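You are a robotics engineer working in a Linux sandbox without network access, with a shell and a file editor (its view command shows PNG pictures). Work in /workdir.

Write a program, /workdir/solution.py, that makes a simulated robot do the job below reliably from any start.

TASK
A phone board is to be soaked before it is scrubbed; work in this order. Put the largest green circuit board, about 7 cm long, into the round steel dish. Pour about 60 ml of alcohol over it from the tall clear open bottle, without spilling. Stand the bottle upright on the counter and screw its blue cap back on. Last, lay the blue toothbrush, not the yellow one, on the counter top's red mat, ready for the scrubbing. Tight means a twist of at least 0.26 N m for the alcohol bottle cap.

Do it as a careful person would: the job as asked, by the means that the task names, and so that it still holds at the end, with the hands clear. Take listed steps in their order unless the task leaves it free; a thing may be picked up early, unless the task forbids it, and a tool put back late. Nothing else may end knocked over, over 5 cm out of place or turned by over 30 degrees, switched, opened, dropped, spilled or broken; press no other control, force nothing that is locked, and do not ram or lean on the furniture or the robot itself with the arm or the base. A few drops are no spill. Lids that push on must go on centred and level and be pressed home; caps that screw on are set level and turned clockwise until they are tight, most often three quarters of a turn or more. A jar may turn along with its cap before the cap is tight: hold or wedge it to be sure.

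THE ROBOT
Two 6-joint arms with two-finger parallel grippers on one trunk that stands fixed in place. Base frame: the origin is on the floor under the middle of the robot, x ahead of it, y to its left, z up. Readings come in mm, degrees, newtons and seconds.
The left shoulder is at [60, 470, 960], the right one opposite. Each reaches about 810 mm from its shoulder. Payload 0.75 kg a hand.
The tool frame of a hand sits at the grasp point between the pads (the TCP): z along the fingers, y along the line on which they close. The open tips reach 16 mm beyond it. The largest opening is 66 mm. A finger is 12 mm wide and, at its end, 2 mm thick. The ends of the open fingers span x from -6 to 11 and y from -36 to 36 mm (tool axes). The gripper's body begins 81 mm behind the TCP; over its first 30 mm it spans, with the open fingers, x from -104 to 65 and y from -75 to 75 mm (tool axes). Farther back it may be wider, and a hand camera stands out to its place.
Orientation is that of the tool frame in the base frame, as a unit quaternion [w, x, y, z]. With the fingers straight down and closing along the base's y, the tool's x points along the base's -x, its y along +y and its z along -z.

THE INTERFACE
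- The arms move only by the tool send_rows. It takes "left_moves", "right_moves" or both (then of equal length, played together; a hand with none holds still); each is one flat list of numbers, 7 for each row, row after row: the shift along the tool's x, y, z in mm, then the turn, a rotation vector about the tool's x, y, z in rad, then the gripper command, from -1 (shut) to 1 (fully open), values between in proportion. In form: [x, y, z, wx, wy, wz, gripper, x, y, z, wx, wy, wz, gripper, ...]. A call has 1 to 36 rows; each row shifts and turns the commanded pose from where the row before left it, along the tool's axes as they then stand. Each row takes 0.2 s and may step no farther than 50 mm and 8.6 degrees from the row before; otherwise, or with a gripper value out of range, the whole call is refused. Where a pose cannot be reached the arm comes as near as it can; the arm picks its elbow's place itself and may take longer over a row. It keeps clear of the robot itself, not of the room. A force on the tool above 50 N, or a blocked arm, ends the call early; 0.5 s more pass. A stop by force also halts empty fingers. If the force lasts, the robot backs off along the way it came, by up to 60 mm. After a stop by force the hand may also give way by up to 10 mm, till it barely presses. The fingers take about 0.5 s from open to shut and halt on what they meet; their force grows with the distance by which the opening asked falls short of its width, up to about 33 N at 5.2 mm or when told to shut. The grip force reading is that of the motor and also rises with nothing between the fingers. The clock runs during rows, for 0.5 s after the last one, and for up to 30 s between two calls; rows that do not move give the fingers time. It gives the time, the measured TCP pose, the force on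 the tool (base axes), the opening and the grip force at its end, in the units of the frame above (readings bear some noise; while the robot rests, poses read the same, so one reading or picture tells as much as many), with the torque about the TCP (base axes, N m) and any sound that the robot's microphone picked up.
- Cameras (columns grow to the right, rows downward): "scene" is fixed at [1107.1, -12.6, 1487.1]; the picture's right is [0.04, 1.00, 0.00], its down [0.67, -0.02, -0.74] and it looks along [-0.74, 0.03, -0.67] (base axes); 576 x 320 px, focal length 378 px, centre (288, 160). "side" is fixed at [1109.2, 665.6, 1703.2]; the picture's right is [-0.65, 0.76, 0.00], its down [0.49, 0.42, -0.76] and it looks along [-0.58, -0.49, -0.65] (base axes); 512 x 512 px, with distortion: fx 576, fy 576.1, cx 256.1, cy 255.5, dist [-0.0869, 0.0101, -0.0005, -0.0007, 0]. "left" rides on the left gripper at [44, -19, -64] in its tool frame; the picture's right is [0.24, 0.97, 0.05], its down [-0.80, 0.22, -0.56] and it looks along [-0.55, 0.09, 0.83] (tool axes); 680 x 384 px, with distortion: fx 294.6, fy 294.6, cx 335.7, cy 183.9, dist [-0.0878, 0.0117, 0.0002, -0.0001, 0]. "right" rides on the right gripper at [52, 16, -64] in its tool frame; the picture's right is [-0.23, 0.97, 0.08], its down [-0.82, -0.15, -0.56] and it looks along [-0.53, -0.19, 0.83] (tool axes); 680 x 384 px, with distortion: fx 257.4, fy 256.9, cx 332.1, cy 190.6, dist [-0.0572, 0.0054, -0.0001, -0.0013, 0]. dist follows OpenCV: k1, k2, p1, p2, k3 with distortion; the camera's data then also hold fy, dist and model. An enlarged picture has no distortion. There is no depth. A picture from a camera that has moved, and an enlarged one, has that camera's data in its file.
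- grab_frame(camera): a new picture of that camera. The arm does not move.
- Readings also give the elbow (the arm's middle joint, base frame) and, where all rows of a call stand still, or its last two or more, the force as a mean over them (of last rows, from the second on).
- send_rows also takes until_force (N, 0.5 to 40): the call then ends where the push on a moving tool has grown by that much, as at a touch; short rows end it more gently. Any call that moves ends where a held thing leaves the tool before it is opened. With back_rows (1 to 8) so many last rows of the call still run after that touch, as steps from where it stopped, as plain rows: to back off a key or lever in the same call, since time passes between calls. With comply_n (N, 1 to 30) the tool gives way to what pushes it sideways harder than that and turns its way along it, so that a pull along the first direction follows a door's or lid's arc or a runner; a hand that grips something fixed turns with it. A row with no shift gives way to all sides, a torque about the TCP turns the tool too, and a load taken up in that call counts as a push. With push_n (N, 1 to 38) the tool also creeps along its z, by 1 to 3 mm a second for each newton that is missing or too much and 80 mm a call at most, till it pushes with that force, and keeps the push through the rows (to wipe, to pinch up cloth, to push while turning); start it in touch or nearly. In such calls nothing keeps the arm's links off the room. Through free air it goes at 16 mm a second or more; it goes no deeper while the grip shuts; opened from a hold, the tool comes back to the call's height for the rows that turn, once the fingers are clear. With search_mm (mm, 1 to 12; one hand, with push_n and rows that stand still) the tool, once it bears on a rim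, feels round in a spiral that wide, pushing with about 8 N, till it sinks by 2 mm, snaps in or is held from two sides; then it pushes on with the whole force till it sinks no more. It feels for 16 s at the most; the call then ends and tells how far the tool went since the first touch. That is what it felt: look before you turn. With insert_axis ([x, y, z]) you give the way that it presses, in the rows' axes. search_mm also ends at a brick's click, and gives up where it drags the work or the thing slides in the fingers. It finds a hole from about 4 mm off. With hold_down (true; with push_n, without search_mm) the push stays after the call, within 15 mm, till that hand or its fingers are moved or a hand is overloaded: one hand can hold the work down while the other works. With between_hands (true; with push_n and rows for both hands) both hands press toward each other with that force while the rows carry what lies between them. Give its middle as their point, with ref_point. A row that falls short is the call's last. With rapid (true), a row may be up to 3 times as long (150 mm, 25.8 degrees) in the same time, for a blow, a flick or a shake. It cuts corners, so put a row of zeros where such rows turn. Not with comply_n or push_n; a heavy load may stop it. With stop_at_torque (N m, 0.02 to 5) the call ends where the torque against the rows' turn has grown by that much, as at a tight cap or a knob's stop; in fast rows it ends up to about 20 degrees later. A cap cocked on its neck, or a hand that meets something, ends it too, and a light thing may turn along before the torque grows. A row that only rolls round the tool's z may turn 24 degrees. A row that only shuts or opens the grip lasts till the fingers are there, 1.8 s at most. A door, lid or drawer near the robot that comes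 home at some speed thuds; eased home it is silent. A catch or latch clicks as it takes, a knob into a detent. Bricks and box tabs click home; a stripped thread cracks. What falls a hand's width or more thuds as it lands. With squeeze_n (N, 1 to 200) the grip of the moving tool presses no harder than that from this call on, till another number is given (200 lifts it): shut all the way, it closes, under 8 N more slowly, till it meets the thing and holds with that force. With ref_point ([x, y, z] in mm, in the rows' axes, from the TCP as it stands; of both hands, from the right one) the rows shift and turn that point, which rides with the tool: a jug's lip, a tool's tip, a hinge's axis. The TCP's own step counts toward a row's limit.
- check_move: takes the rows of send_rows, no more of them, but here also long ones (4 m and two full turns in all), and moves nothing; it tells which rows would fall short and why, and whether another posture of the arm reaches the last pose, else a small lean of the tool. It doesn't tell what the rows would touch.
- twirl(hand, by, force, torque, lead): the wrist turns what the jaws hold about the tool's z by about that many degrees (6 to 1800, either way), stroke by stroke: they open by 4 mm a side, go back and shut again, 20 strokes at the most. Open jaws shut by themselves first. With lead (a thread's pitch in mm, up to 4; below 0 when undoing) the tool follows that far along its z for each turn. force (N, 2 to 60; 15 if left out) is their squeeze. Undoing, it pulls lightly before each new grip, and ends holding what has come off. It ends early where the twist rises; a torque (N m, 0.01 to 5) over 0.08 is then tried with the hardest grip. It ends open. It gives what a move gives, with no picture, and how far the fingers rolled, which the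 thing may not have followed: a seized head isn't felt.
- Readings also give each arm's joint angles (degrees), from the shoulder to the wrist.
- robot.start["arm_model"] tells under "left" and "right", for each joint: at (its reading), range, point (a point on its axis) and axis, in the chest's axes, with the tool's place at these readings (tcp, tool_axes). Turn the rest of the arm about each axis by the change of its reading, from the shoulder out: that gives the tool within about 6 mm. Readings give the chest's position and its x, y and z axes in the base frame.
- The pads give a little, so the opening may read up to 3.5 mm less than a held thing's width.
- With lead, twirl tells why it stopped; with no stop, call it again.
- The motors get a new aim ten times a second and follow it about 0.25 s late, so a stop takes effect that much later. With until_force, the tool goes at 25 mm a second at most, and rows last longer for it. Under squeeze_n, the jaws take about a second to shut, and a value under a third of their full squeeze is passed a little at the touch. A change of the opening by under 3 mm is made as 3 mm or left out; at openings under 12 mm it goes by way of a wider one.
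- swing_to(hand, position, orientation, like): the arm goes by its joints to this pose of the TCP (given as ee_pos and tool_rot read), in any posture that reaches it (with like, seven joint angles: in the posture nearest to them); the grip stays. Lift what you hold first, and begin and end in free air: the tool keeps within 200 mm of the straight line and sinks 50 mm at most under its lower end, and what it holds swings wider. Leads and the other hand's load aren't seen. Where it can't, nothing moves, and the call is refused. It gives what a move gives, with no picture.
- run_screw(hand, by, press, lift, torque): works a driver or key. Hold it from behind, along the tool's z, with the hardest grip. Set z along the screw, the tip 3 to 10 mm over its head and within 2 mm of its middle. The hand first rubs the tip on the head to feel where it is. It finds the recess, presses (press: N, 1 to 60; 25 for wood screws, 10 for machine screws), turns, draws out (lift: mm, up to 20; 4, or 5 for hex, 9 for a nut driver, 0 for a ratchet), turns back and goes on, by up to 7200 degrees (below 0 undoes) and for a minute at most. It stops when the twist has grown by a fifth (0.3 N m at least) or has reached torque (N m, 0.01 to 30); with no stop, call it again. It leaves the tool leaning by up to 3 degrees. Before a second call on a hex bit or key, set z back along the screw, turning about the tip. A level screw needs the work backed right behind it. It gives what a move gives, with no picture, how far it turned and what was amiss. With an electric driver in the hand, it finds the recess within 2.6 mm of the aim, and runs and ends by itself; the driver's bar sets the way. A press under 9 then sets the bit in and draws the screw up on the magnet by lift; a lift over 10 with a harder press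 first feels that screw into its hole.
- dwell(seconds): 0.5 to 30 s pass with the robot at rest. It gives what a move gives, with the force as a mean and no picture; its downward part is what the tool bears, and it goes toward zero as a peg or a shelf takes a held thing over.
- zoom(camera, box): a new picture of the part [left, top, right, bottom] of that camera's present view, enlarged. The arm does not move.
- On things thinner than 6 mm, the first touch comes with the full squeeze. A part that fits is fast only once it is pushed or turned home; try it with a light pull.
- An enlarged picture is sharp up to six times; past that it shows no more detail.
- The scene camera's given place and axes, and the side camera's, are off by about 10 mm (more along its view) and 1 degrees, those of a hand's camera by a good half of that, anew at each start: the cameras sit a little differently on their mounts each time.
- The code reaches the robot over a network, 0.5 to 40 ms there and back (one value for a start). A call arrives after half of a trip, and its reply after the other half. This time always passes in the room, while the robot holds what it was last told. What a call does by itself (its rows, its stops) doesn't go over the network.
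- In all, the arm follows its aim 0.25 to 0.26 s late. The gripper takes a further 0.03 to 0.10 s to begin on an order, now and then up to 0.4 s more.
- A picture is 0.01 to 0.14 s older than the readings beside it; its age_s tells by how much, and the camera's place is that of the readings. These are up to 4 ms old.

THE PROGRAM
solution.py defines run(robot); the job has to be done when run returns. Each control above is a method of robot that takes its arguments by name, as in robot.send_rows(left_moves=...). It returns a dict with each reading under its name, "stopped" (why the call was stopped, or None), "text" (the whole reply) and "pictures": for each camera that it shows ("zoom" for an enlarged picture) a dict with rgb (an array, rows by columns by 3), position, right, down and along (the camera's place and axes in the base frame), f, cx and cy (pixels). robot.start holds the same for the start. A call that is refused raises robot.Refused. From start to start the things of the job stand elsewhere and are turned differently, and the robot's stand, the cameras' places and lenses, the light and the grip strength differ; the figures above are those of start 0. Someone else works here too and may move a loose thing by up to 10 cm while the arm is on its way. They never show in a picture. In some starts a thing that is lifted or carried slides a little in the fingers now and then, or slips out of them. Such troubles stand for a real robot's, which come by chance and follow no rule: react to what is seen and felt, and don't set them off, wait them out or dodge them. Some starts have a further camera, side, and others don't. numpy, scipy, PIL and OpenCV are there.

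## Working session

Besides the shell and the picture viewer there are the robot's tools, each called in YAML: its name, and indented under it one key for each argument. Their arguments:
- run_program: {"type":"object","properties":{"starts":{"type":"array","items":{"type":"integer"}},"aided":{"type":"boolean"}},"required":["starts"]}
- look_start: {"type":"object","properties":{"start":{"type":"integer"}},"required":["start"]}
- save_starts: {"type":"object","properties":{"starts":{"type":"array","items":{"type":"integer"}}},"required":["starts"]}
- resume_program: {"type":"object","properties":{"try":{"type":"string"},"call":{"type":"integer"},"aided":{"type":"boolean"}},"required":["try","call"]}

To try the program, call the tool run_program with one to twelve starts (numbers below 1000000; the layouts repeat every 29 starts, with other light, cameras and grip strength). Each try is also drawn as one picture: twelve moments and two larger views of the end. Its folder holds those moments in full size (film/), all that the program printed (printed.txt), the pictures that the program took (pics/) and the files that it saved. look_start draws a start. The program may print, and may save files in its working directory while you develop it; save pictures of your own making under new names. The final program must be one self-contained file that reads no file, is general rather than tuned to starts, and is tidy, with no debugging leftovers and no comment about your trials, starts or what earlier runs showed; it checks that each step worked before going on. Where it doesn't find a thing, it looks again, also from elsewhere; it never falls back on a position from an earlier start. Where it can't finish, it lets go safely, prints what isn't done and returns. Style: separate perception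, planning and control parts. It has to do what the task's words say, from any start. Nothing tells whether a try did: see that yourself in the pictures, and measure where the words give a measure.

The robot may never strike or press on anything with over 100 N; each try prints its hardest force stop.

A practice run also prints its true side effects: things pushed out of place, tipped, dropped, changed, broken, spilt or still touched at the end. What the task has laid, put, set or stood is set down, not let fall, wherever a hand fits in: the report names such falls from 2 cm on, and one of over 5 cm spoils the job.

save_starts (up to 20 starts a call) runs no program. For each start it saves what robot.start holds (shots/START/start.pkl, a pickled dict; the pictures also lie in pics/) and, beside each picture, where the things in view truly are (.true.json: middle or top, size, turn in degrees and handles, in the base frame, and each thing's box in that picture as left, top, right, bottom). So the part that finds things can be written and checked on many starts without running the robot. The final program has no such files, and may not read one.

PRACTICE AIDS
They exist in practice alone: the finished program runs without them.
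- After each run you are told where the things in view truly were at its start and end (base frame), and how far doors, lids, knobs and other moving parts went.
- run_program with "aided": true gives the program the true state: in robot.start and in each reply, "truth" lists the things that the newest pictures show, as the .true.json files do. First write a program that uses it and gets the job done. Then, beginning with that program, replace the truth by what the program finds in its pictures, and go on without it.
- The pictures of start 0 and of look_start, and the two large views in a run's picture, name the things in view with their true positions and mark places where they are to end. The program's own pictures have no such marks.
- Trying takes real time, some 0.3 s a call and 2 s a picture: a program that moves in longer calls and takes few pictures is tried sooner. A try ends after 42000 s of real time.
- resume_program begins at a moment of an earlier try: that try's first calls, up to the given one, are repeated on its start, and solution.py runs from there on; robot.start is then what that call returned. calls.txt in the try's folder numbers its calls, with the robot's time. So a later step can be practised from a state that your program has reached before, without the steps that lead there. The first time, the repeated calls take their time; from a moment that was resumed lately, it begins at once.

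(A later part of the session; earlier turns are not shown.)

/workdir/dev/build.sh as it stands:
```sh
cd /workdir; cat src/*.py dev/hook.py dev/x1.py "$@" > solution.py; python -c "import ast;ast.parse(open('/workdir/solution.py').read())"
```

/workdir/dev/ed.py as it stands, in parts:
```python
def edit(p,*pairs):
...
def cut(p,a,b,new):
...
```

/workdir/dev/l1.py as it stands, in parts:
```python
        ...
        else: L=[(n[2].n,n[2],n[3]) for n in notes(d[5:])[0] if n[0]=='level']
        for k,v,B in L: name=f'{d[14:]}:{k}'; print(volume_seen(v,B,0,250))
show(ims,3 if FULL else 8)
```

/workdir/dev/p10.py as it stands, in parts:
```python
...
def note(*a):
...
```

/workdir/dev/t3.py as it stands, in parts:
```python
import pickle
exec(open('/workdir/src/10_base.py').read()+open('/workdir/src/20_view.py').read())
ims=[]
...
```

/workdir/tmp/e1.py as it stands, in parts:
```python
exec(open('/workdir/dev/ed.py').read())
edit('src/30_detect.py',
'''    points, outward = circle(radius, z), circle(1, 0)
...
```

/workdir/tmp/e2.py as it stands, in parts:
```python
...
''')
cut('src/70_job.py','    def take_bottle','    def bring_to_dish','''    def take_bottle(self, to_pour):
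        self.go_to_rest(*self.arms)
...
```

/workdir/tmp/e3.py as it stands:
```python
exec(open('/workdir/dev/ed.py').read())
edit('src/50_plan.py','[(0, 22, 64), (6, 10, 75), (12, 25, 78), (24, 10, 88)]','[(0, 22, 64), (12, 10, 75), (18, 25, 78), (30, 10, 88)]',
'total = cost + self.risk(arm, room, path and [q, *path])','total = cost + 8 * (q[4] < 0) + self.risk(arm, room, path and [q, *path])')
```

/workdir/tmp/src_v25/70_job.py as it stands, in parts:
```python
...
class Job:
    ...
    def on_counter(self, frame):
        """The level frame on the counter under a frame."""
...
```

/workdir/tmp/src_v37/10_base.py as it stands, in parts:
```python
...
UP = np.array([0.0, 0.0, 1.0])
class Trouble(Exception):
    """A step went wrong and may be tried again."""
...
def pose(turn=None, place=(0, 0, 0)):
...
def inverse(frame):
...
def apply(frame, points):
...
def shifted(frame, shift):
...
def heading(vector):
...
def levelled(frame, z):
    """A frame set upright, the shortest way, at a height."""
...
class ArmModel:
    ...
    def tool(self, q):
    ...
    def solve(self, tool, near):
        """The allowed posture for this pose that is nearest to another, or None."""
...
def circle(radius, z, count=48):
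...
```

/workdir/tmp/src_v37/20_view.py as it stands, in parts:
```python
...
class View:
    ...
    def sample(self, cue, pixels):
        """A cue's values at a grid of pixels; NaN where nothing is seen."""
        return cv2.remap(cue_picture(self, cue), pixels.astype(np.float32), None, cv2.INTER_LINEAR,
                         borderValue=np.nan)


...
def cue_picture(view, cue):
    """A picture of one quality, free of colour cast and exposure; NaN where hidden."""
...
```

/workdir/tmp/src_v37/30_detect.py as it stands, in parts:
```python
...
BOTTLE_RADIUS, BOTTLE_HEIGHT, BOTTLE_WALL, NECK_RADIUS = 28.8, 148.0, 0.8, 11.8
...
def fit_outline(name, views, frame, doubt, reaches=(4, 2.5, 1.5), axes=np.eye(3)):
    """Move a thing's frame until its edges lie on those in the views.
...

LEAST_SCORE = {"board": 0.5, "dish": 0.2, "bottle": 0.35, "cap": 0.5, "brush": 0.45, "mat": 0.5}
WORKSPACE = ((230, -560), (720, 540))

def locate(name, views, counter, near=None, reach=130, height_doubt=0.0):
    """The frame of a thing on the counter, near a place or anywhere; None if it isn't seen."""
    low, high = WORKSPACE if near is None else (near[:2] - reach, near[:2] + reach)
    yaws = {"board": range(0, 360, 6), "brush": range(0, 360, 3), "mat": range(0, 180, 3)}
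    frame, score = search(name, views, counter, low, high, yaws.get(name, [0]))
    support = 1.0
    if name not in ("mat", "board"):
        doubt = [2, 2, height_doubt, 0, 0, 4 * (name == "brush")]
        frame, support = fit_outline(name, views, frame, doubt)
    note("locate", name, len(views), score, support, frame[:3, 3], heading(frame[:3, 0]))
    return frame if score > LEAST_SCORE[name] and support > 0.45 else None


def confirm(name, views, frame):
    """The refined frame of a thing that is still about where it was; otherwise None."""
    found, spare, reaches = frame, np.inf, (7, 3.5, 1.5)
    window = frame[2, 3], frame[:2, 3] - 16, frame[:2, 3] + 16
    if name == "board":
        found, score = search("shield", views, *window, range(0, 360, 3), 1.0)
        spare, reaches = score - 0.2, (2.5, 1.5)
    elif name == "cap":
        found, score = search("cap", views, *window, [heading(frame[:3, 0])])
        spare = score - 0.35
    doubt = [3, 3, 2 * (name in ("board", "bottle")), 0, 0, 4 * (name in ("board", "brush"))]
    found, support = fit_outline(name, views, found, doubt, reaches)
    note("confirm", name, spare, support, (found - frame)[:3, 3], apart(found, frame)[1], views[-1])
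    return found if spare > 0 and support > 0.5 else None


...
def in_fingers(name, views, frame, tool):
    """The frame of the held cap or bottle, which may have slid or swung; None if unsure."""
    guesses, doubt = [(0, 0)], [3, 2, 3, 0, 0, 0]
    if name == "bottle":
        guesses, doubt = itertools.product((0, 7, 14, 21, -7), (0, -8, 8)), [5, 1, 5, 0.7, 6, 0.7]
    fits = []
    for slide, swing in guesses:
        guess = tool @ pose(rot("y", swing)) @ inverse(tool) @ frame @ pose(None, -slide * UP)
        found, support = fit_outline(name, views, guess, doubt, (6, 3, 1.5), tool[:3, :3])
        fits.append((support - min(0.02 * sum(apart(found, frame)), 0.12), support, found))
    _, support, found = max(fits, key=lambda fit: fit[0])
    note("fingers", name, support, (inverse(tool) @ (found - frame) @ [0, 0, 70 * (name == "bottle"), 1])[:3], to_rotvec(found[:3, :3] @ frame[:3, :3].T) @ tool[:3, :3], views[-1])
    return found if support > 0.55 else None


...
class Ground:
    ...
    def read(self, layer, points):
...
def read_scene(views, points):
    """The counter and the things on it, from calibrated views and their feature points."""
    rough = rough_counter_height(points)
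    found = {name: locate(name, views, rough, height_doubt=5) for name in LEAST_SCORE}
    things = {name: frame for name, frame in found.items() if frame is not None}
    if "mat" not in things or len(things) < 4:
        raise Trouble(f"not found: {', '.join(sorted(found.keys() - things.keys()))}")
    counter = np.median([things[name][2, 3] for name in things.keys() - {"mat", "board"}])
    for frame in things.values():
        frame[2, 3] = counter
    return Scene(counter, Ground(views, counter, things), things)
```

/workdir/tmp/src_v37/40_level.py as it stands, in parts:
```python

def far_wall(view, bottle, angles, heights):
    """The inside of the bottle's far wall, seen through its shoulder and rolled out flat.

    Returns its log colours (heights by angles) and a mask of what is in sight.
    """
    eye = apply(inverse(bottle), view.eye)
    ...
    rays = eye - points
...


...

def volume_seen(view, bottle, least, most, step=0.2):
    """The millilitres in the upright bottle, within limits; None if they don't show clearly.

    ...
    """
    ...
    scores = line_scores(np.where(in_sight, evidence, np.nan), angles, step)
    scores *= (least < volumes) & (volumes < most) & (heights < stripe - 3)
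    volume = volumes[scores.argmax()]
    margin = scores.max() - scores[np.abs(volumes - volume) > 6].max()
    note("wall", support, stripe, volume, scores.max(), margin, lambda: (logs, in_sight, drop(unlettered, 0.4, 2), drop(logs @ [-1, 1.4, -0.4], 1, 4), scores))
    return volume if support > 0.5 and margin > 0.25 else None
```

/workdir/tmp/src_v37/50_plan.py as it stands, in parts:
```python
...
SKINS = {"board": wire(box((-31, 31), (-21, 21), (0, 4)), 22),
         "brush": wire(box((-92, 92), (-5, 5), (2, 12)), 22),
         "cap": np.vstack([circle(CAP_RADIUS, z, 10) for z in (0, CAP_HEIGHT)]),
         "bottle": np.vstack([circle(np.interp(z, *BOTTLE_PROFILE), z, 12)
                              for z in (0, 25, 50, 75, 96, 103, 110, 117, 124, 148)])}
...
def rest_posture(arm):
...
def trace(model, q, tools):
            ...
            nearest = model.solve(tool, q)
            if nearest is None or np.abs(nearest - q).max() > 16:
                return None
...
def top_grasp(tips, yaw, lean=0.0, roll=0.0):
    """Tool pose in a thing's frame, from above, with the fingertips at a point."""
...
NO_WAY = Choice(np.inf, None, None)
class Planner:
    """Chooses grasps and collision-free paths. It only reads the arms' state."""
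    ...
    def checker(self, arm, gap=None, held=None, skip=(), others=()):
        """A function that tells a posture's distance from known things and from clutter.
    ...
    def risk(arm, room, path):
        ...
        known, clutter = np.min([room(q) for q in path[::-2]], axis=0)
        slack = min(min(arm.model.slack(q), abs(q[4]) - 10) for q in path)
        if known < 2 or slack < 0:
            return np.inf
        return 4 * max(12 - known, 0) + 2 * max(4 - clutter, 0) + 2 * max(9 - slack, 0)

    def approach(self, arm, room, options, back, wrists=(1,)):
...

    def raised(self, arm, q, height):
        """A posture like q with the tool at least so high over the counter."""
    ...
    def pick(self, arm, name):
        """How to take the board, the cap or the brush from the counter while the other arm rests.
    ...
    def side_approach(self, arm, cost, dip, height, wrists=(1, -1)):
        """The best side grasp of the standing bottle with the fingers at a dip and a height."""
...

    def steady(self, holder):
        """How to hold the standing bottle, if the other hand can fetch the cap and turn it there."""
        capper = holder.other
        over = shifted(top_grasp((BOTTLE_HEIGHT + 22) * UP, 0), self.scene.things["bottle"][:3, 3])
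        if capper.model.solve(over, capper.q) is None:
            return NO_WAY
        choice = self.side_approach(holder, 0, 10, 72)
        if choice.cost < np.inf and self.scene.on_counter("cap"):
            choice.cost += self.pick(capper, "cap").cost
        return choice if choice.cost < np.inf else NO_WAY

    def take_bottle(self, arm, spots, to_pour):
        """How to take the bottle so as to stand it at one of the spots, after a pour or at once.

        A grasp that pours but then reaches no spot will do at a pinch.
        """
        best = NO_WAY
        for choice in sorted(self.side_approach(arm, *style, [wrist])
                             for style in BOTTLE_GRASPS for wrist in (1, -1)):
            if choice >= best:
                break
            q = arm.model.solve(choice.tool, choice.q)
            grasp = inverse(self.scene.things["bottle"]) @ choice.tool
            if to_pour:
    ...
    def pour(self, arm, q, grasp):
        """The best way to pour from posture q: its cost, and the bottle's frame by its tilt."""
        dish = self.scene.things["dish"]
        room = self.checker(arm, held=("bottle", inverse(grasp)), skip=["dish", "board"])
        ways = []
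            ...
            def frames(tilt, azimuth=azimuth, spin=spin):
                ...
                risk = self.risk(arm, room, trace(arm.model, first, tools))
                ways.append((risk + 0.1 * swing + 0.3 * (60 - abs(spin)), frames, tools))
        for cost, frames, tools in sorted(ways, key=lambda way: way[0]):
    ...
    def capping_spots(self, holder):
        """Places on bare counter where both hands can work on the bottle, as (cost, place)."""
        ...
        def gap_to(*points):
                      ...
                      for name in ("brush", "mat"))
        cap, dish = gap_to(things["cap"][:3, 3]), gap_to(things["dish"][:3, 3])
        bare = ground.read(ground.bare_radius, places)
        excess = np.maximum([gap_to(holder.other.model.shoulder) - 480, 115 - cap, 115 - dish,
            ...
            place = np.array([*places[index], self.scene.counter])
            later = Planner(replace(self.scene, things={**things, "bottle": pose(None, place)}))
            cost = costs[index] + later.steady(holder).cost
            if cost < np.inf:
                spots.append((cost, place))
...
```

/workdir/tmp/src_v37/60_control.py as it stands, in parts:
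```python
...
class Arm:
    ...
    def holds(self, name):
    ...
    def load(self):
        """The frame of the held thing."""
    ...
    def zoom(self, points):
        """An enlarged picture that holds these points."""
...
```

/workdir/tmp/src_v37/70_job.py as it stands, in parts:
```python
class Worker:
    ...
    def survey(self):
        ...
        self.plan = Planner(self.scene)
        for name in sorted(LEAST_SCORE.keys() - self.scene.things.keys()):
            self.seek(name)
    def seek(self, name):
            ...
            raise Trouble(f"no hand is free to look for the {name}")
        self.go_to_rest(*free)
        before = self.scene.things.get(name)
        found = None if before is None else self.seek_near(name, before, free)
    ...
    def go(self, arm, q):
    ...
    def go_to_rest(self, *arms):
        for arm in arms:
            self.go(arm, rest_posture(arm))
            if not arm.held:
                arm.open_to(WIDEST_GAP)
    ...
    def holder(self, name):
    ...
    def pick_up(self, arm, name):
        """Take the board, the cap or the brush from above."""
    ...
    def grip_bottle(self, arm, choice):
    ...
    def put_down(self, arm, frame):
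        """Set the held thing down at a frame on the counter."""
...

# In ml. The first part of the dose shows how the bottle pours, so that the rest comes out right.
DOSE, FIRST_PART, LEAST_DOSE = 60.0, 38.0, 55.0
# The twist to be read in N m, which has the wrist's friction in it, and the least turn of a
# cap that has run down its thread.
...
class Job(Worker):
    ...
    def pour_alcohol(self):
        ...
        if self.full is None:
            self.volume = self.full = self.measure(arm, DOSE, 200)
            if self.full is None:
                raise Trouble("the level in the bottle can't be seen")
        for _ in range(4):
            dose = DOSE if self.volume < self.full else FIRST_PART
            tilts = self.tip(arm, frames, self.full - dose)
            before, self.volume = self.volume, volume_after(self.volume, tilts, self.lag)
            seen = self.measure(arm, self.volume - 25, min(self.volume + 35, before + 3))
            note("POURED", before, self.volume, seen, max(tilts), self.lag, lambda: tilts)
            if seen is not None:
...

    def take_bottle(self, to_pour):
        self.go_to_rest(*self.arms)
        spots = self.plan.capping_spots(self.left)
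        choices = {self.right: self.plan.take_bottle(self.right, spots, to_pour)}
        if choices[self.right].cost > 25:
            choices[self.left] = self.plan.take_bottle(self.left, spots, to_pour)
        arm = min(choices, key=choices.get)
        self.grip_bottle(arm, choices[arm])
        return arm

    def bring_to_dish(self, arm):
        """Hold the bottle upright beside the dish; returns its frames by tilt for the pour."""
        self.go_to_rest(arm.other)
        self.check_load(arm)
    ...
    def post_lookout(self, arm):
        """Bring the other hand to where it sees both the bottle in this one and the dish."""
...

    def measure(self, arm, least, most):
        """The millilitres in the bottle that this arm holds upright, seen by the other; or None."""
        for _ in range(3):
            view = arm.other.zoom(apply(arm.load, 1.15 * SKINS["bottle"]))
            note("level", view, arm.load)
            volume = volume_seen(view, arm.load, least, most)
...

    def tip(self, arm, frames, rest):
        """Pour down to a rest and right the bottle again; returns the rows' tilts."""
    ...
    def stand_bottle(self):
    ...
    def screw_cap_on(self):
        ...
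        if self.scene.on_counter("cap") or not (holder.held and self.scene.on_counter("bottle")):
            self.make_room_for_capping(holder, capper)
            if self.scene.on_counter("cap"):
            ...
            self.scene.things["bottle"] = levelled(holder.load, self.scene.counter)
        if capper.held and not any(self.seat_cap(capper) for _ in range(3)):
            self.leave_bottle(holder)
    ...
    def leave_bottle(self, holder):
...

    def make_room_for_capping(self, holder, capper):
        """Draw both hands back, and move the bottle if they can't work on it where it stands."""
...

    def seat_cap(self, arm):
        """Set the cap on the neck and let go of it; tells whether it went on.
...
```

```bash
cd /workdir && for n in dish bottle cap brush board mat; do echo "-- $n"; grep -h "locate $n" runs/0[2-3]*/notes.txt | awk '{printf "%s:%s/%s ", $5,$6,$7}'; echo; done; for n in dish bottle cap brush board; do echo "-- confirm $n"; grep -h "confirm $n" runs/03[5-7]*/notes.txt | awk '{printf "%s/%s\n", $5,$6}' | sed 's/inf\///' | sort -n | head -22 | tr '\n' ' '; echo; done
```

```text
-- dish
24:0.41/0.95 24:0.41/0.93 24:0.41/0.98 24:0.39/0.96 24:0.42/0.98 24:0.50/0.97 24:0.32/0.93 24:0.44/0.97 24:0.47/0.95 24:0.50/0.99 24:0.42/0.96 24:0.46/0.98 2:0.51/0.98 24:0.51/0.99 24:0.38/0.93 24:0.49/0.97 24:0.52/0.98 24:0.50/0.99 24:0.41/0.97 24:0.45/0.97 24:0.37/0.95 24:0.36/0.97 24:0.46/0.96 24:0.49/0.97 24:0.49/0.97 2:0.19/0.90 3:0.19/0.91 6:0.20/0.60 2:0.15/0.95 3:0.16/0.95 6:0.21/0.66 24:0.43/0.96 24:0.37/0.96 24:0.43/0.96 
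-- bottle
24:0.64/0.63 24:0.85/0.64 24:0.65/0.70 2:1.07/0.74 2:1.00/0.68 24:0.58/0.60 24:0.76/0.79 24:0.88/0.73 24:0.59/0.60 24:0.86/0.57 24:0.88/0.64 2:0.87/0.77 24:0.79/0.71 24:0.63/0.72 24:0.73/0.70 24:0.79/0.71 24:0.92/0.64 24:0.90/0.67 24:0.89/0.71 24:0.77/0.69 24:0.70/0.58 24:0.65/0.68 24:0.89/0.57 24:0.47/0.62 24:0.94/0.63 24:0.74/0.58 24:0.67/0.77 24:0.50/0.57 24:0.75/0.75 24:0.74/0.63 
-- cap
24:0.77/0.86 24:0.82/0.99 24:0.92/0.98 24:0.93/0.98 24:0.87/0.97 24:0.86/1.00 24:0.86/0.78 24:0.73/0.79 24:0.87/1.00 24:0.82/0.97 24:0.85/1.00 24:0.91/0.98 2:0.39/0.46 3:0.45/0.75 24:0.83/0.97 24:0.90/0.94 24:0.82/0.95 24:0.86/1.00 24:0.83/0.98 24:0.74/0.85 24:0.84/0.98 24:0.71/0.80 24:0.76/0.94 24:0.69/0.85 24:0.84/0.92 24:0.84/0.99 24:0.89/0.87 24:0.88/1.00 24:0.89/0.98 2:0.21/0.21 3:0.15/0.12 
-- brush
24:0.70/1.00 24:0.78/0.98 24:0.74/1.00 24:0.66/0.96 24:0.79/1.00 24:0.76/0.99 24:0.67/0.99 24:0.69/1.00 24:0.83/1.00 24:0.75/0.98 24:0.73/0.99 24:0.74/1.00 24:0.74/0.98 24:0.78/1.00 2:0.79/1.00 24:0.74/0.99 24:0.75/0.99 24:0.74/0.99 24:0.68/1.00 24:0.74/0.96 24:0.70/1.00 24:0.68/0.99 24:0.86/1.00 24:0.71/1.00 24:0.72/0.99 24:0.70/0.96 24:0.74/0.99 24:0.79/1.00 
-- board
24:0.75/0.98 24:0.74/0.86 24:0.79/1.00 24:0.72/1.00 2:0.84/1.00 24:0.60/1.00 2:0.63/1.00 2:0.90/1.00 2:0.90/1.00 2:0.77/1.00 24:0.78/1.00 24:0.67/1.00 24:0.77/1.00 24:0.77/1.00 2:0.85/1.00 24:0.82/1.00 2:0.88/1.00 2:0.88/1.00 2:0.88/1.00 2:0.87/1.00 24:0.61/1.00 2:0.69/1.00 24:0.80/1.00 24:0.81/1.00 24:0.75/1.00 24:0.73/1.00 24:0.78/1.00 24:0.81/1.00 2:0.86/1.00 2:0.87/1.00 2:0.80/1.00 2:0.87/1.00 24:0.76/1.00 2:0.87/1.00 2:0.87/1.00 24:0.64/1.00 2:0.67/1.00 2:0.86/1.00 24:0.72/1.00 24:0.77/1.00 24:0.76/1.00 24:0.79/1.00 24:0.67/1.00 24:0.73/1.00 24:0.64/1.00 24:0.74/1.00 
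-- mat
24:0.84/1.00 2:0.80/1.00 24:0.83/1.00 24:0.77/1.00 24:0.86/1.00 24:0.82/1.00 24:0.91/1.00 24:0.90/1.00 24:0.88/1.00 24:0.87/1.00 24:0.82/1.00 24:0.80/1.00 24:0.77/1.00 24:0.82/1.00 24:0.86/1.00 24:0.85/1.00 24:0.92/1.00 24:0.82/1.00 24:0.82/1.00 24:0.80/1.00 24:0.88/1.00 24:0.84/1.00 24:0.86/1.00 24:0.86/1.00 24:0.72/1.00 24:0.89/1.00 24:0.82/1.00 24:0.89/1.00 
-- confirm dish
0.09 0.15 0.21 0.75 0.86 0.88 0.88 0.88 0.88 0.89 0.90 0.91 0.92 0.92 0.93 0.93 0.93 0.93 0.93 0.94 0.94 0.94 
-- confirm bottle
0.85 0.85 0.85 0.87 0.88 0.90 0.90 0.90 0.90 0.91 0.91 0.91 0.91 0.91 0.91 0.92 0.92 0.92 0.92 0.92 0.93 0.93 
-- confirm cap
-0.35/0.00 -0.35/0.00 0.58/1.00 0.60/1.00 0.60/1.00 0.60/1.00 0.61/1.00 0.61/1.00 0.61/1.00 0.61/1.00 0.62/1.00 0.62/1.00 0.63/1.00 0.63/1.00 0.63/1.00 0.63/1.00 0.63/1.00 0.63/1.00 0.63/1.00 0.63/1.00 0.63/1.00 0.64/1.00 
-- confirm brush
0.77 0.81 0.82 0.83 0.84 0.84 0.86 0.86 0.86 0.86 0.86 0.86 0.88 0.89 0.89 0.89 0.89 0.90 0.90 0.91 0.91 0.92 
-- confirm board
-0.19/0.00 -0.17/0.04 -0.09/0.21 -0.09/0.25 0.04/0.98 0.05/0.98 0.05/1.00 0.06/1.00 0.08/1.00 0.10/0.99 0.11/1.00 0.12/0.95 0.15/0.93 0.15/0.98 0.16/0.96 0.17/0.95 0.19/0.95 0.19/1.00 0.20/0.92 0.22/0.95 0.23/0.93 0.23/0.95 
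```

```bash
cd /workdir && cat > tmp/e.py <<'E'
exec(open('dev/ed.py').read())
edit('src/20_view.py','''        return cv2.remap(cue_picture(self, cue), pixels''','''        if not pixels.size:
            return np.zeros(pixels.shape[:2])
        return cv2.remap(cue_picture(self, cue), pixels''')
edit('src/30_detect.py',
'''LEAST_SCORE = {"board": 0.5, "dish": 0.2, "bottle": 0.35, "cap": 0.5, "brush": 0.45, "mat": 0.5}
''','''# How well a thing's pattern and its outline have to match.
LEAST_MATCH = {"board": (0.5, 0), "dish": (0.12, 0.75), "bottle": (0.35, 0.45),
               "cap": (0.5, 0.45), "brush": (0.45, 0.6), "mat": (0.5, 0)}
''',
'return frame if score > LEAST_SCORE[name] and support > 0.45 else None','return frame if np.all(np.greater((score, support), LEAST_MATCH[name])) else None',
'score - 0.2, (2.5, 1.5)','score - 0.15, (2.5, 1.5)',
'for name in LEAST_SCORE}','for name in LEAST_MATCH}',
'''    fits = []
    for slide, swing in guesses:''','''    _, support = fit_outline(name, views, frame, np.multiply(doubt, 0.02), [1.5], tool[:3, :3])
    fits = [(support + 0.05, support, frame)] if name == "bottle" else []
    for slide, swing in guesses:''')
edit('src/40_level.py',
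'''
def far_wall(''','''
# The millilitres whose level shows between the label's stripes.
LEVEL_RANGE = (78.0, 195.0)


def far_wall(''',
'def volume_seen(view, bottle, least, most, step=0.2):','def volume_seen(view, bottle, step=0.2):',
'bottle, within limits; None','bottle; None',
'''    scores *= (least < volumes) & (volumes < most) & (heights < stripe - 3)
    volume = volumes[scores.argmax()]
    margin = scores.max() - scores[np.abs(volumes - volume) > 6].max()
''','''    scores *= scores == ndimage.maximum_filter1d(scores, 25)
    scores *= np.searchsorted(LEVEL_RANGE, volumes) == 1
    volume, margin = volumes[scores.argmax()], scores.max() - np.sort(scores)[-2]
''')
edit('src/50_plan.py',
'np.abs(nearest - q).max() > 16','np.abs(nearest - q).max() > 22',
'abs(q[4]) - 10) for q in path)','abs(q[4]) - 14) for q in path)',
'''        return 4 * max(12 - known, 0) + 2 * max(4 - clutter, 0) + 2 * max(9 - slack, 0)
''','''        return np.maximum([12 - known, 4 - clutter, 9 - slack, 3.5 - slack], 0) @ [4, 2, 2, 20]
''',
'''                ways.append((risk + 0.1''','''                risk += max(35 - ground.read(ground.bare_radius, frames(0)[:3, 3])[0], 0)
                ways.append((risk + 0.1''',
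'''        dish = self.scene.things["dish"]
        room = self.checker(arm, held=("bottle", inverse(grasp)), skip=["dish", "board"])''','''        dish, ground = self.scene.things["dish"], self.scene.ground
        room = self.checker(arm, held=("bottle", inverse(grasp)), skip=["dish", "board"])''')
edit('src/70_job.py','LEAST_SCORE.keys()','LEAST_MATCH.keys()')
E
python tmp/e.py; sed -i 's/volume_seen(v,B,0,250)/volume_seen(v,B)/' dev/l1.py; export OMP_NUM_THREADS=1; python dev/l1.py 0 '037_start*' | awk '{printf "%s %s %s %s | ", $1,$4,$6,$NF}' | fold -w 220; grep -n "fingers bottle" runs/037_start131/notes.txt | cut -c1-120 | head -30
```

```text
118:156 85.8 1.57 126.59864411730034 | 118:168 86. 1.5 94.08693006383042 | 118:181 86. 0.09 None | 119:134 87. 1.39 144.82490805636684 | 119:148 86.8 1.24 104.92416808165376 | 119:159 86.8 0.95 82.75709031792421 | 120:96
 86.4 1.29 125.12083893305172 | 120:108 86.2 0.99 90.63871796725029 | 120:149 86.4 0.08 None | 120:160 86.4 0.04 None | 120:172 86.4 0.09 None | 120:184 86.4 0.07 None | 120:204 86.4 0.15 None | 121:97 86.2 1.24 171.9180
031009251 | 121:108 86. 1.12 120.19482165222298 | 121:119 86. 1.13 112.8057957309798 | 122:93 86.8 0.45 170.93279964475937 | 122:95 85.4 0.31 None | 122:97 85.2 0.52 168.96239273242784 | 122:107 86.4 0.32 None | 122:110 
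85.8 0.39 168.96239273242784 | 122:112 86.6 0.31 168.46979100434498 | 122:122 85.4 0.34 None | 122:125 85. 0.58 169.94759618859362 | 122:127 86.8 0.59 168.96239273242784 | 122:137 85.8 0.2 None | 122:139 86. 0.3 None | 1
22:141 85.6 0.39 169.94759618859356 | 122:151 84.8 0.58 169.45499446051076 | 122:162 85. 1.06 128.07644930154902 | 122:173 85. 0.7 111.32799054673114 | 123:94 86.2 1.56 123.15043202072022 | 123:105 86.2 0.62 83.249692046
00713 | 123:116 86.2 0.31 None | 123:118 86.2 0.27 None | 123:120 86.2 0.24 None | 127:96 86.2 1.12 165.02157890776485 | 127:139 86.4 1.28 122.16522856455447 | 127:150 86.2 1.28 101.96855771315646 | 128:93 84.8 1.11 122.
16522856455447 | 128:106 85.2 0.67 78.81627649326119 | 128:118 85.2 0.18 None | 128:130 84.2 0.18 None | 131:93 86. 0.56 159.60295989885321 | 131:105 86. 0.98 118.71701646797429 | 131:116 86.2 0.85 109.85018536248252 | 1
31:128 86. 0.75 98.02774388849343 | 30:88 171.3 fingers bottle 0.94 [ 0.8 -0.6 -1.4] [-0.1  0.8  0.2] V88
31:90 178.4 fingers bottle 0.92 [-0.   0.2 -0.1] [ 0.  -0.4 -0.1] V90
34:95 186.6 fingers bottle 0.91 [0.3 0.2 0.6] [-0.1  1.1  0.2] V95
36:98 190.6 fingers bottle 0.84 [ 0.3  1.8 -2.9] [ 0.1 -1.8 -0.3] V98
40:103 205.6 fingers bottle 0.88 [-0.6 -1.6  3.1] [ 0.1  0.4 -0.2] V103
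44:107 210.5 fingers bottle 0.92 [ 0.7 -0.2 -0.3] [-0.1  1.4  0.5] V107
46:110 214.8 fingers bottle 0.81 [ 0.4 -0.6 -0.3] [ 0.   0.5 -0. ] V110
50:115 229.1 fingers bottle 0.85 [-0.6  0.1 -0.5] [ 0.  -1.3 -0.1] V115
54:118 232.7 fingers bottle 0.94 [0.3 0.3 0.8] [-0.   0.7  0.1] V118
56:121 236.9 fingers bottle 0.85 [-0.2 -0.   0.1] [-0.   0.3  0.1] V121
60:126 251.4 fingers bottle 0.87 [-0.3 -0.2 -0.7] [ 0.  -1.1 -0.1] V126
65:130 256.7 fingers bottle 0.89 [-0.4  0.   0.2] [ 0.1 -0.6 -0.2] V130
67:132 264.0 fingers bottle 0.89 [-0.1 -0.   0.5] [ 0.1 -0.  -0.1] V132
79:153 299.6 fingers bottle 0.83 [ 1.5 -0.7 -2.2] [-0.1  1.4  0.4] V153
81:155 302.8 fingers bottle 0.81 [-0.7  0.4  0.8] [ 0.  -0.1 -0.1] V155
101:201 383.4 fingers bottle 0.91 [ 1.2 -0.3 -1.4] [-0.   0.9  0.1] V201
103:203 386.9 fingers bottle 0.86 [ 1.   0.6 -1.7] [ 0.2 -1.  -0.5] V203
123:253 473.9 fingers bottle 0.82 [ 1.3 -0.1 -1.8] [-0.1  1.3  0.3] V253
125:255 476.9 fingers bottle 0.83 [-0.2 -0.6  0.3] [ 0.1 -0.1 -0.3] V255
145:301 556.9 fingers bottle 0.87 [ 0.9  0.2 -1. ] [-0.1  0.9  0.3] V301
147:303 559.9 fingers bottle 0.78 [ 0.5 -0.7 -1.1] [-0.   0.4  0. ] V303
167:349 640.1 fingers bottle 0.83 [ 1.2 -0.4 -1.7] [-0.1  1.1  0.3] V349
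169:351 643.1 fingers bottle 0.81 [ 0.5 -0.3 -0.4] [ 0.   0.3 -0. ] V351
189:399 734.8 fingers bottle 0.90 [ 2.  -0.4 -2.5] [-0.1  1.9  0.6] V399
191:401 742.5 fingers bottle 0.87 [-1.3  0.6  1.7] [ 0.1 -0.6 -0.4] V401
209:445 820.5 fingers bottle 0.92 [ 1.   0.2 -0.7] [-0.1  1.3  0.2] V445
211:447 823.6 fingers bottle 0.94 [-0.9 -0.4  0. ] [ 0.2 -1.3 -0.5] V447
```

```bash
cd /workdir && cat > tmp/e.py <<'E'
exec(open('dev/ed.py').read())
cut('src/50_plan.py','    def steady(self, holder):','    def take_bottle(','''    def steady(self, holder):
        """How to hold the standing bottle while the other hand turns its cap."""
        return self.side_approach(holder, 0, 10, 72)

    def reaches_neck(self, capper):
        over = shifted(top_grasp((BOTTLE_HEIGHT + 22) * UP, 0), self.scene.things["bottle"][:3, 3])
        return capper.model.solve(over, capper.q) is not None

    def capping_cost(self, holder, *places):
        """How hard the bottle is to cap where it stands, or at the worst of some other places.

        Beyond the reach of the hand with the cap, the holder has to move it to where the cap lay.
        """
        fetch, costs = self.scene.on_counter("cap"), []
        for bottle in [pose(None, place) for place in places] or [self.scene.things["bottle"]]:
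            later = Planner(replace(self.scene, things={**self.scene.things, "bottle": bottle}))
            extra = 0 if later.reaches_neck(holder.other) else 120 if fetch else np.inf
            costs.append(extra + later.steady(holder).cost if extra < np.inf else extra)
            if costs[-1] == np.inf:
                return np.inf
        return max(costs) + (later.pick(holder.other, "cap").cost if fetch else 0)

''')
edit('src/50_plan.py',
'''        cap, dish = gap_to(things["cap"][:3, 3]), gap_to(things["dish"][:3, 3])
''','''        cap, dish = (gap_to(things.get(name, pose())[:3, 3]) for name in ("cap", "dish"))
''',
'''            later = Planner(replace(self.scene, things={**things, "bottle": pose(None, place)}))
            cost = costs[index] + later.steady(holder).cost
''','''            cost = costs[index] + self.capping_cost(holder, *place + circle(6, 0, 3))
''',
'''    def raised(self, arm, q, height):''','''    def waiting(self, arm):
        """Where an arm waits: in its rest posture, or lower than that with a thing in its hand."""
        rest, room = rest_posture(arm), self.checker(arm, held=arm.held)
        for height in (75, 150) if arm.held else ():
            tool = arm.model.tool(rest)
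            tool[2, 3] = self.scene.counter + height
            q = arm.model.solve(tool, rest)
            if q is not None and np.all(room(q) > [28, 12]):
                return q
        return rest

    def raised(self, arm, q, height):''')
edit('src/70_job.py',
'''            self.go(arm, rest_posture(arm))
            if not arm.held:''','''            self.go(arm, self.plan.waiting(arm))
            if not arm.held:''',
'''        self.go_to_rest(*free)
        before =''','''        self.go_to_rest(*[arm for arm in self.arms if not arm.holds("bottle")])
        before =''',
'''# In ml. The first part of the dose shows how the bottle pours, so that the rest comes out right.
DOSE, FIRST_PART, LEAST_DOSE = 60.0, 38.0, 55.0
''','''# In ml. The first part of the dose shows how the bottle pours, so that the rest comes out right;
# it leaves a level that is still plain to see.
DOSE, FIRST_PART, LEAST_DOSE, PLAIN_LEVEL = 60.0, (15.0, 38.0), 54.0, 94.0
''',
'self.measure(arm, DOSE, 200)','self.measure(arm, *LEVEL_RANGE)',
'''        for _ in range(4):
            dose = DOSE if self.volume < self.full else FIRST_PART
''','''        for _ in range(3):
            dose = DOSE if self.volume < self.full else np.clip(self.full - PLAIN_LEVEL, *FIRST_PART)
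''',
'''            seen = self.measure(arm, self.volume - 25, min(self.volume + 35, before + 3))
''','''            seen = self.measure(arm, self.volume - 25, min(self.volume + 35, before + 3),
                                3 if self.volume > LEVEL_RANGE[0] + 3 else 1)
''')
cut('src/70_job.py','    def take_bottle(self, to_pour):','    def bring_to_dish(','''    def take_bottle(self, to_pour):
        self.go_to_rest(*self.arms)
        spots, choices = self.plan.capping_spots(self.left), {self.right: NO_WAY}
        for arm in (self.right, self.left):
            if not arm.held and min(choices.values()).cost > 25:
                choices[arm] = self.plan.take_bottle(arm, spots, to_pour)
        arm = min(choices, key=choices.get)
        if choices[arm] == NO_WAY:
            raise Trouble("no hand can get at the bottle")
        self.grip_bottle(arm, choices[arm])
        return arm

''')
cut('src/70_job.py','    def measure(self, arm, least, most):','    def tip(','''    def measure(self, arm, least, most, looks=3):
        """The millilitres in the bottle that this arm holds upright, seen by the other; or None."""
        for count in range(looks):
            if count:
                self.post_lookout(arm)
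            view = arm.other.zoom(apply(arm.load, 1.15 * SKINS["bottle"]))
            note("level", view, arm.load)
            volume = volume_seen(view, arm.load)
            if volume is not None and least < volume < most:
                return volume
            self.poor_sights.append(heading(arm.load[:3, 3] - view.eye))
        return None

''')
cut('src/70_job.py','''            self.make_room_for_capping(holder, capper)''','''        if capper.held and not any''','''            self.get_ready_to_cap(holder, capper)
''')
cut('src/70_job.py','    def make_room_for_capping(','    def seat_cap(','''    def get_ready_to_cap(self, holder, capper):
        """Take the cap in one hand and the standing bottle in the other, moving it if need be."""
        if not self.scene.on_counter("bottle"):
            self.stand_bottle()
        self.leave_bottle(holder)
        if self.plan.capping_cost(holder) == np.inf:
            if capper.held:
                self.put_down(capper, self.origins["cap"])
            self.move_bottle()
        if self.scene.on_counter("cap"):
            self.go_to_rest(holder)
            self.pick_up(capper, "cap")
        if not self.plan.reaches_neck(capper):
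            self.move_bottle()
        self.go_to_rest(capper)
        self.grip_bottle(holder, self.plan.steady(holder))
        self.scene.things["bottle"] = levelled(holder.load, self.scene.counter)

    def move_bottle(self):
        self.take_bottle(to_pour=False)
        self.stand_bottle()

''')
E
python tmp/e.py; export OMP_NUM_THREADS=1; (timeout 560 python dev/p10.py $(seq 0 14) > tmp/o1.txt 2>&1 &  timeout 560 python dev/p10.py $(seq 15 28) > tmp/o2.txt 2>&1; wait); cat tmp/o1.txt tmp/o2.txt
```

```text
0 board:41 16 37 take:4 31 62 39 [406. -44.] cap:0 brush:58 
1 board:18 16 0 take:10 48 62 6 [322. -72.] cap:0 brush:39 
2 board:6 16 18 take:19 55 62 23 [364. -44.] cap:0 brush:37 
3 board:5 (spots 7s) 16 93 take:8 46 62 96 [336. -16.] cap:7 brush:40 
4 board:6 16 11 take:0 39 62 13 [364. -72.] cap:0 brush:35 
5 board:7 16 2 take:10 62 62 7 [ 406. -142.] cap:0 brush:44 
6 board:2 (spots 6s) 16 39 take:13 66 62 41 [420. -58.] cap:1 brush:25 
7 board:1 16 11 take:inf takeL:6 66 62 21 [322. -44.] cap:0 brush:15 
8 board:1 (spots 4s) 16 39 take:60 (take 3s) takeL:4 56 62 55 [420. -58.] cap:5 brush:51 
9 board:5 16 3 take:18 46 62 32 [ 406. -114.] cap:1 brush:16 
10 board:5 (spots 5s) 16 35 take:3 34 62 46 [392. -30.] cap:1 brush:30 
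11 board:11 (spots 5s) 16 22 take:15 45 62 38 [ 420. -114.] cap:0 brush:24 
12 board:5 (spots 5s) 16 83 take:2 44 62 87 [ 476. -114.] cap:4 brush:47 
13 board:34 (spots 4s) 16 38 take:2 52 62 49 [ 378. -212.] cap:15 brush:42 
14 board:5 16 8 take:inf takeL:2 56 62 29 [392. -72.] cap:1 brush:18 
15 board:2 (spots 4s) 16 128 take:19 -52 62 131 [ 476. -114.] cap:16 brush:22 
16 board:1 16 36 take:inf takeL:0 63 62 42 [336.  12.] cap:0 brush:26 
17 board:0 16 3 take:26 takeL:inf 42 76 15 [ 378. -100.] cap:0 brush:11 
18 board:3 16 18 take:9 36 62 41 [392. -72.] cap:0 brush:44 
19 board:4 16 6 take:0 37 62 9 [336. -58.] cap:0 brush:15 
20 board:1 16 26 take:inf takeL:5 62 62 54 [ 364. -198.] cap:0 brush:61 
21 board:5 16 4 take:15 48 74 9 [322. -58.] cap:0 brush:11 
22 board:3 16 8 take:21 37 62 12 [350. -72.] cap:0 brush:11 
23 board:1 16 5 take:9 50 62 10 [336. -72.] cap:0 brush:9 
24 board:6 16 1 take:142 takeL:7 62 62 10 [350. -86.] cap:0 brush:9 
25 board:3 16 3 take:8 42 62 8 [ 364. -100.] cap:0 brush:20 
26 board:18 (spots 6s) 16 38 take:13 66 62 40 [420. -44.] cap:1 brush:28 
27 board:2 (spots 5s) 16 26 take:23 (take 3s) -64 74 28 [ 434. -114.] cap:1 brush:15 
28 board:5 (spots 6s) 16 18 take:13 -43 62 24 [ 322. -142.] cap:0 brush:3 
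```

```bash
cd /workdir && sh dev/build.sh && echo ok
```

```text
ok
```

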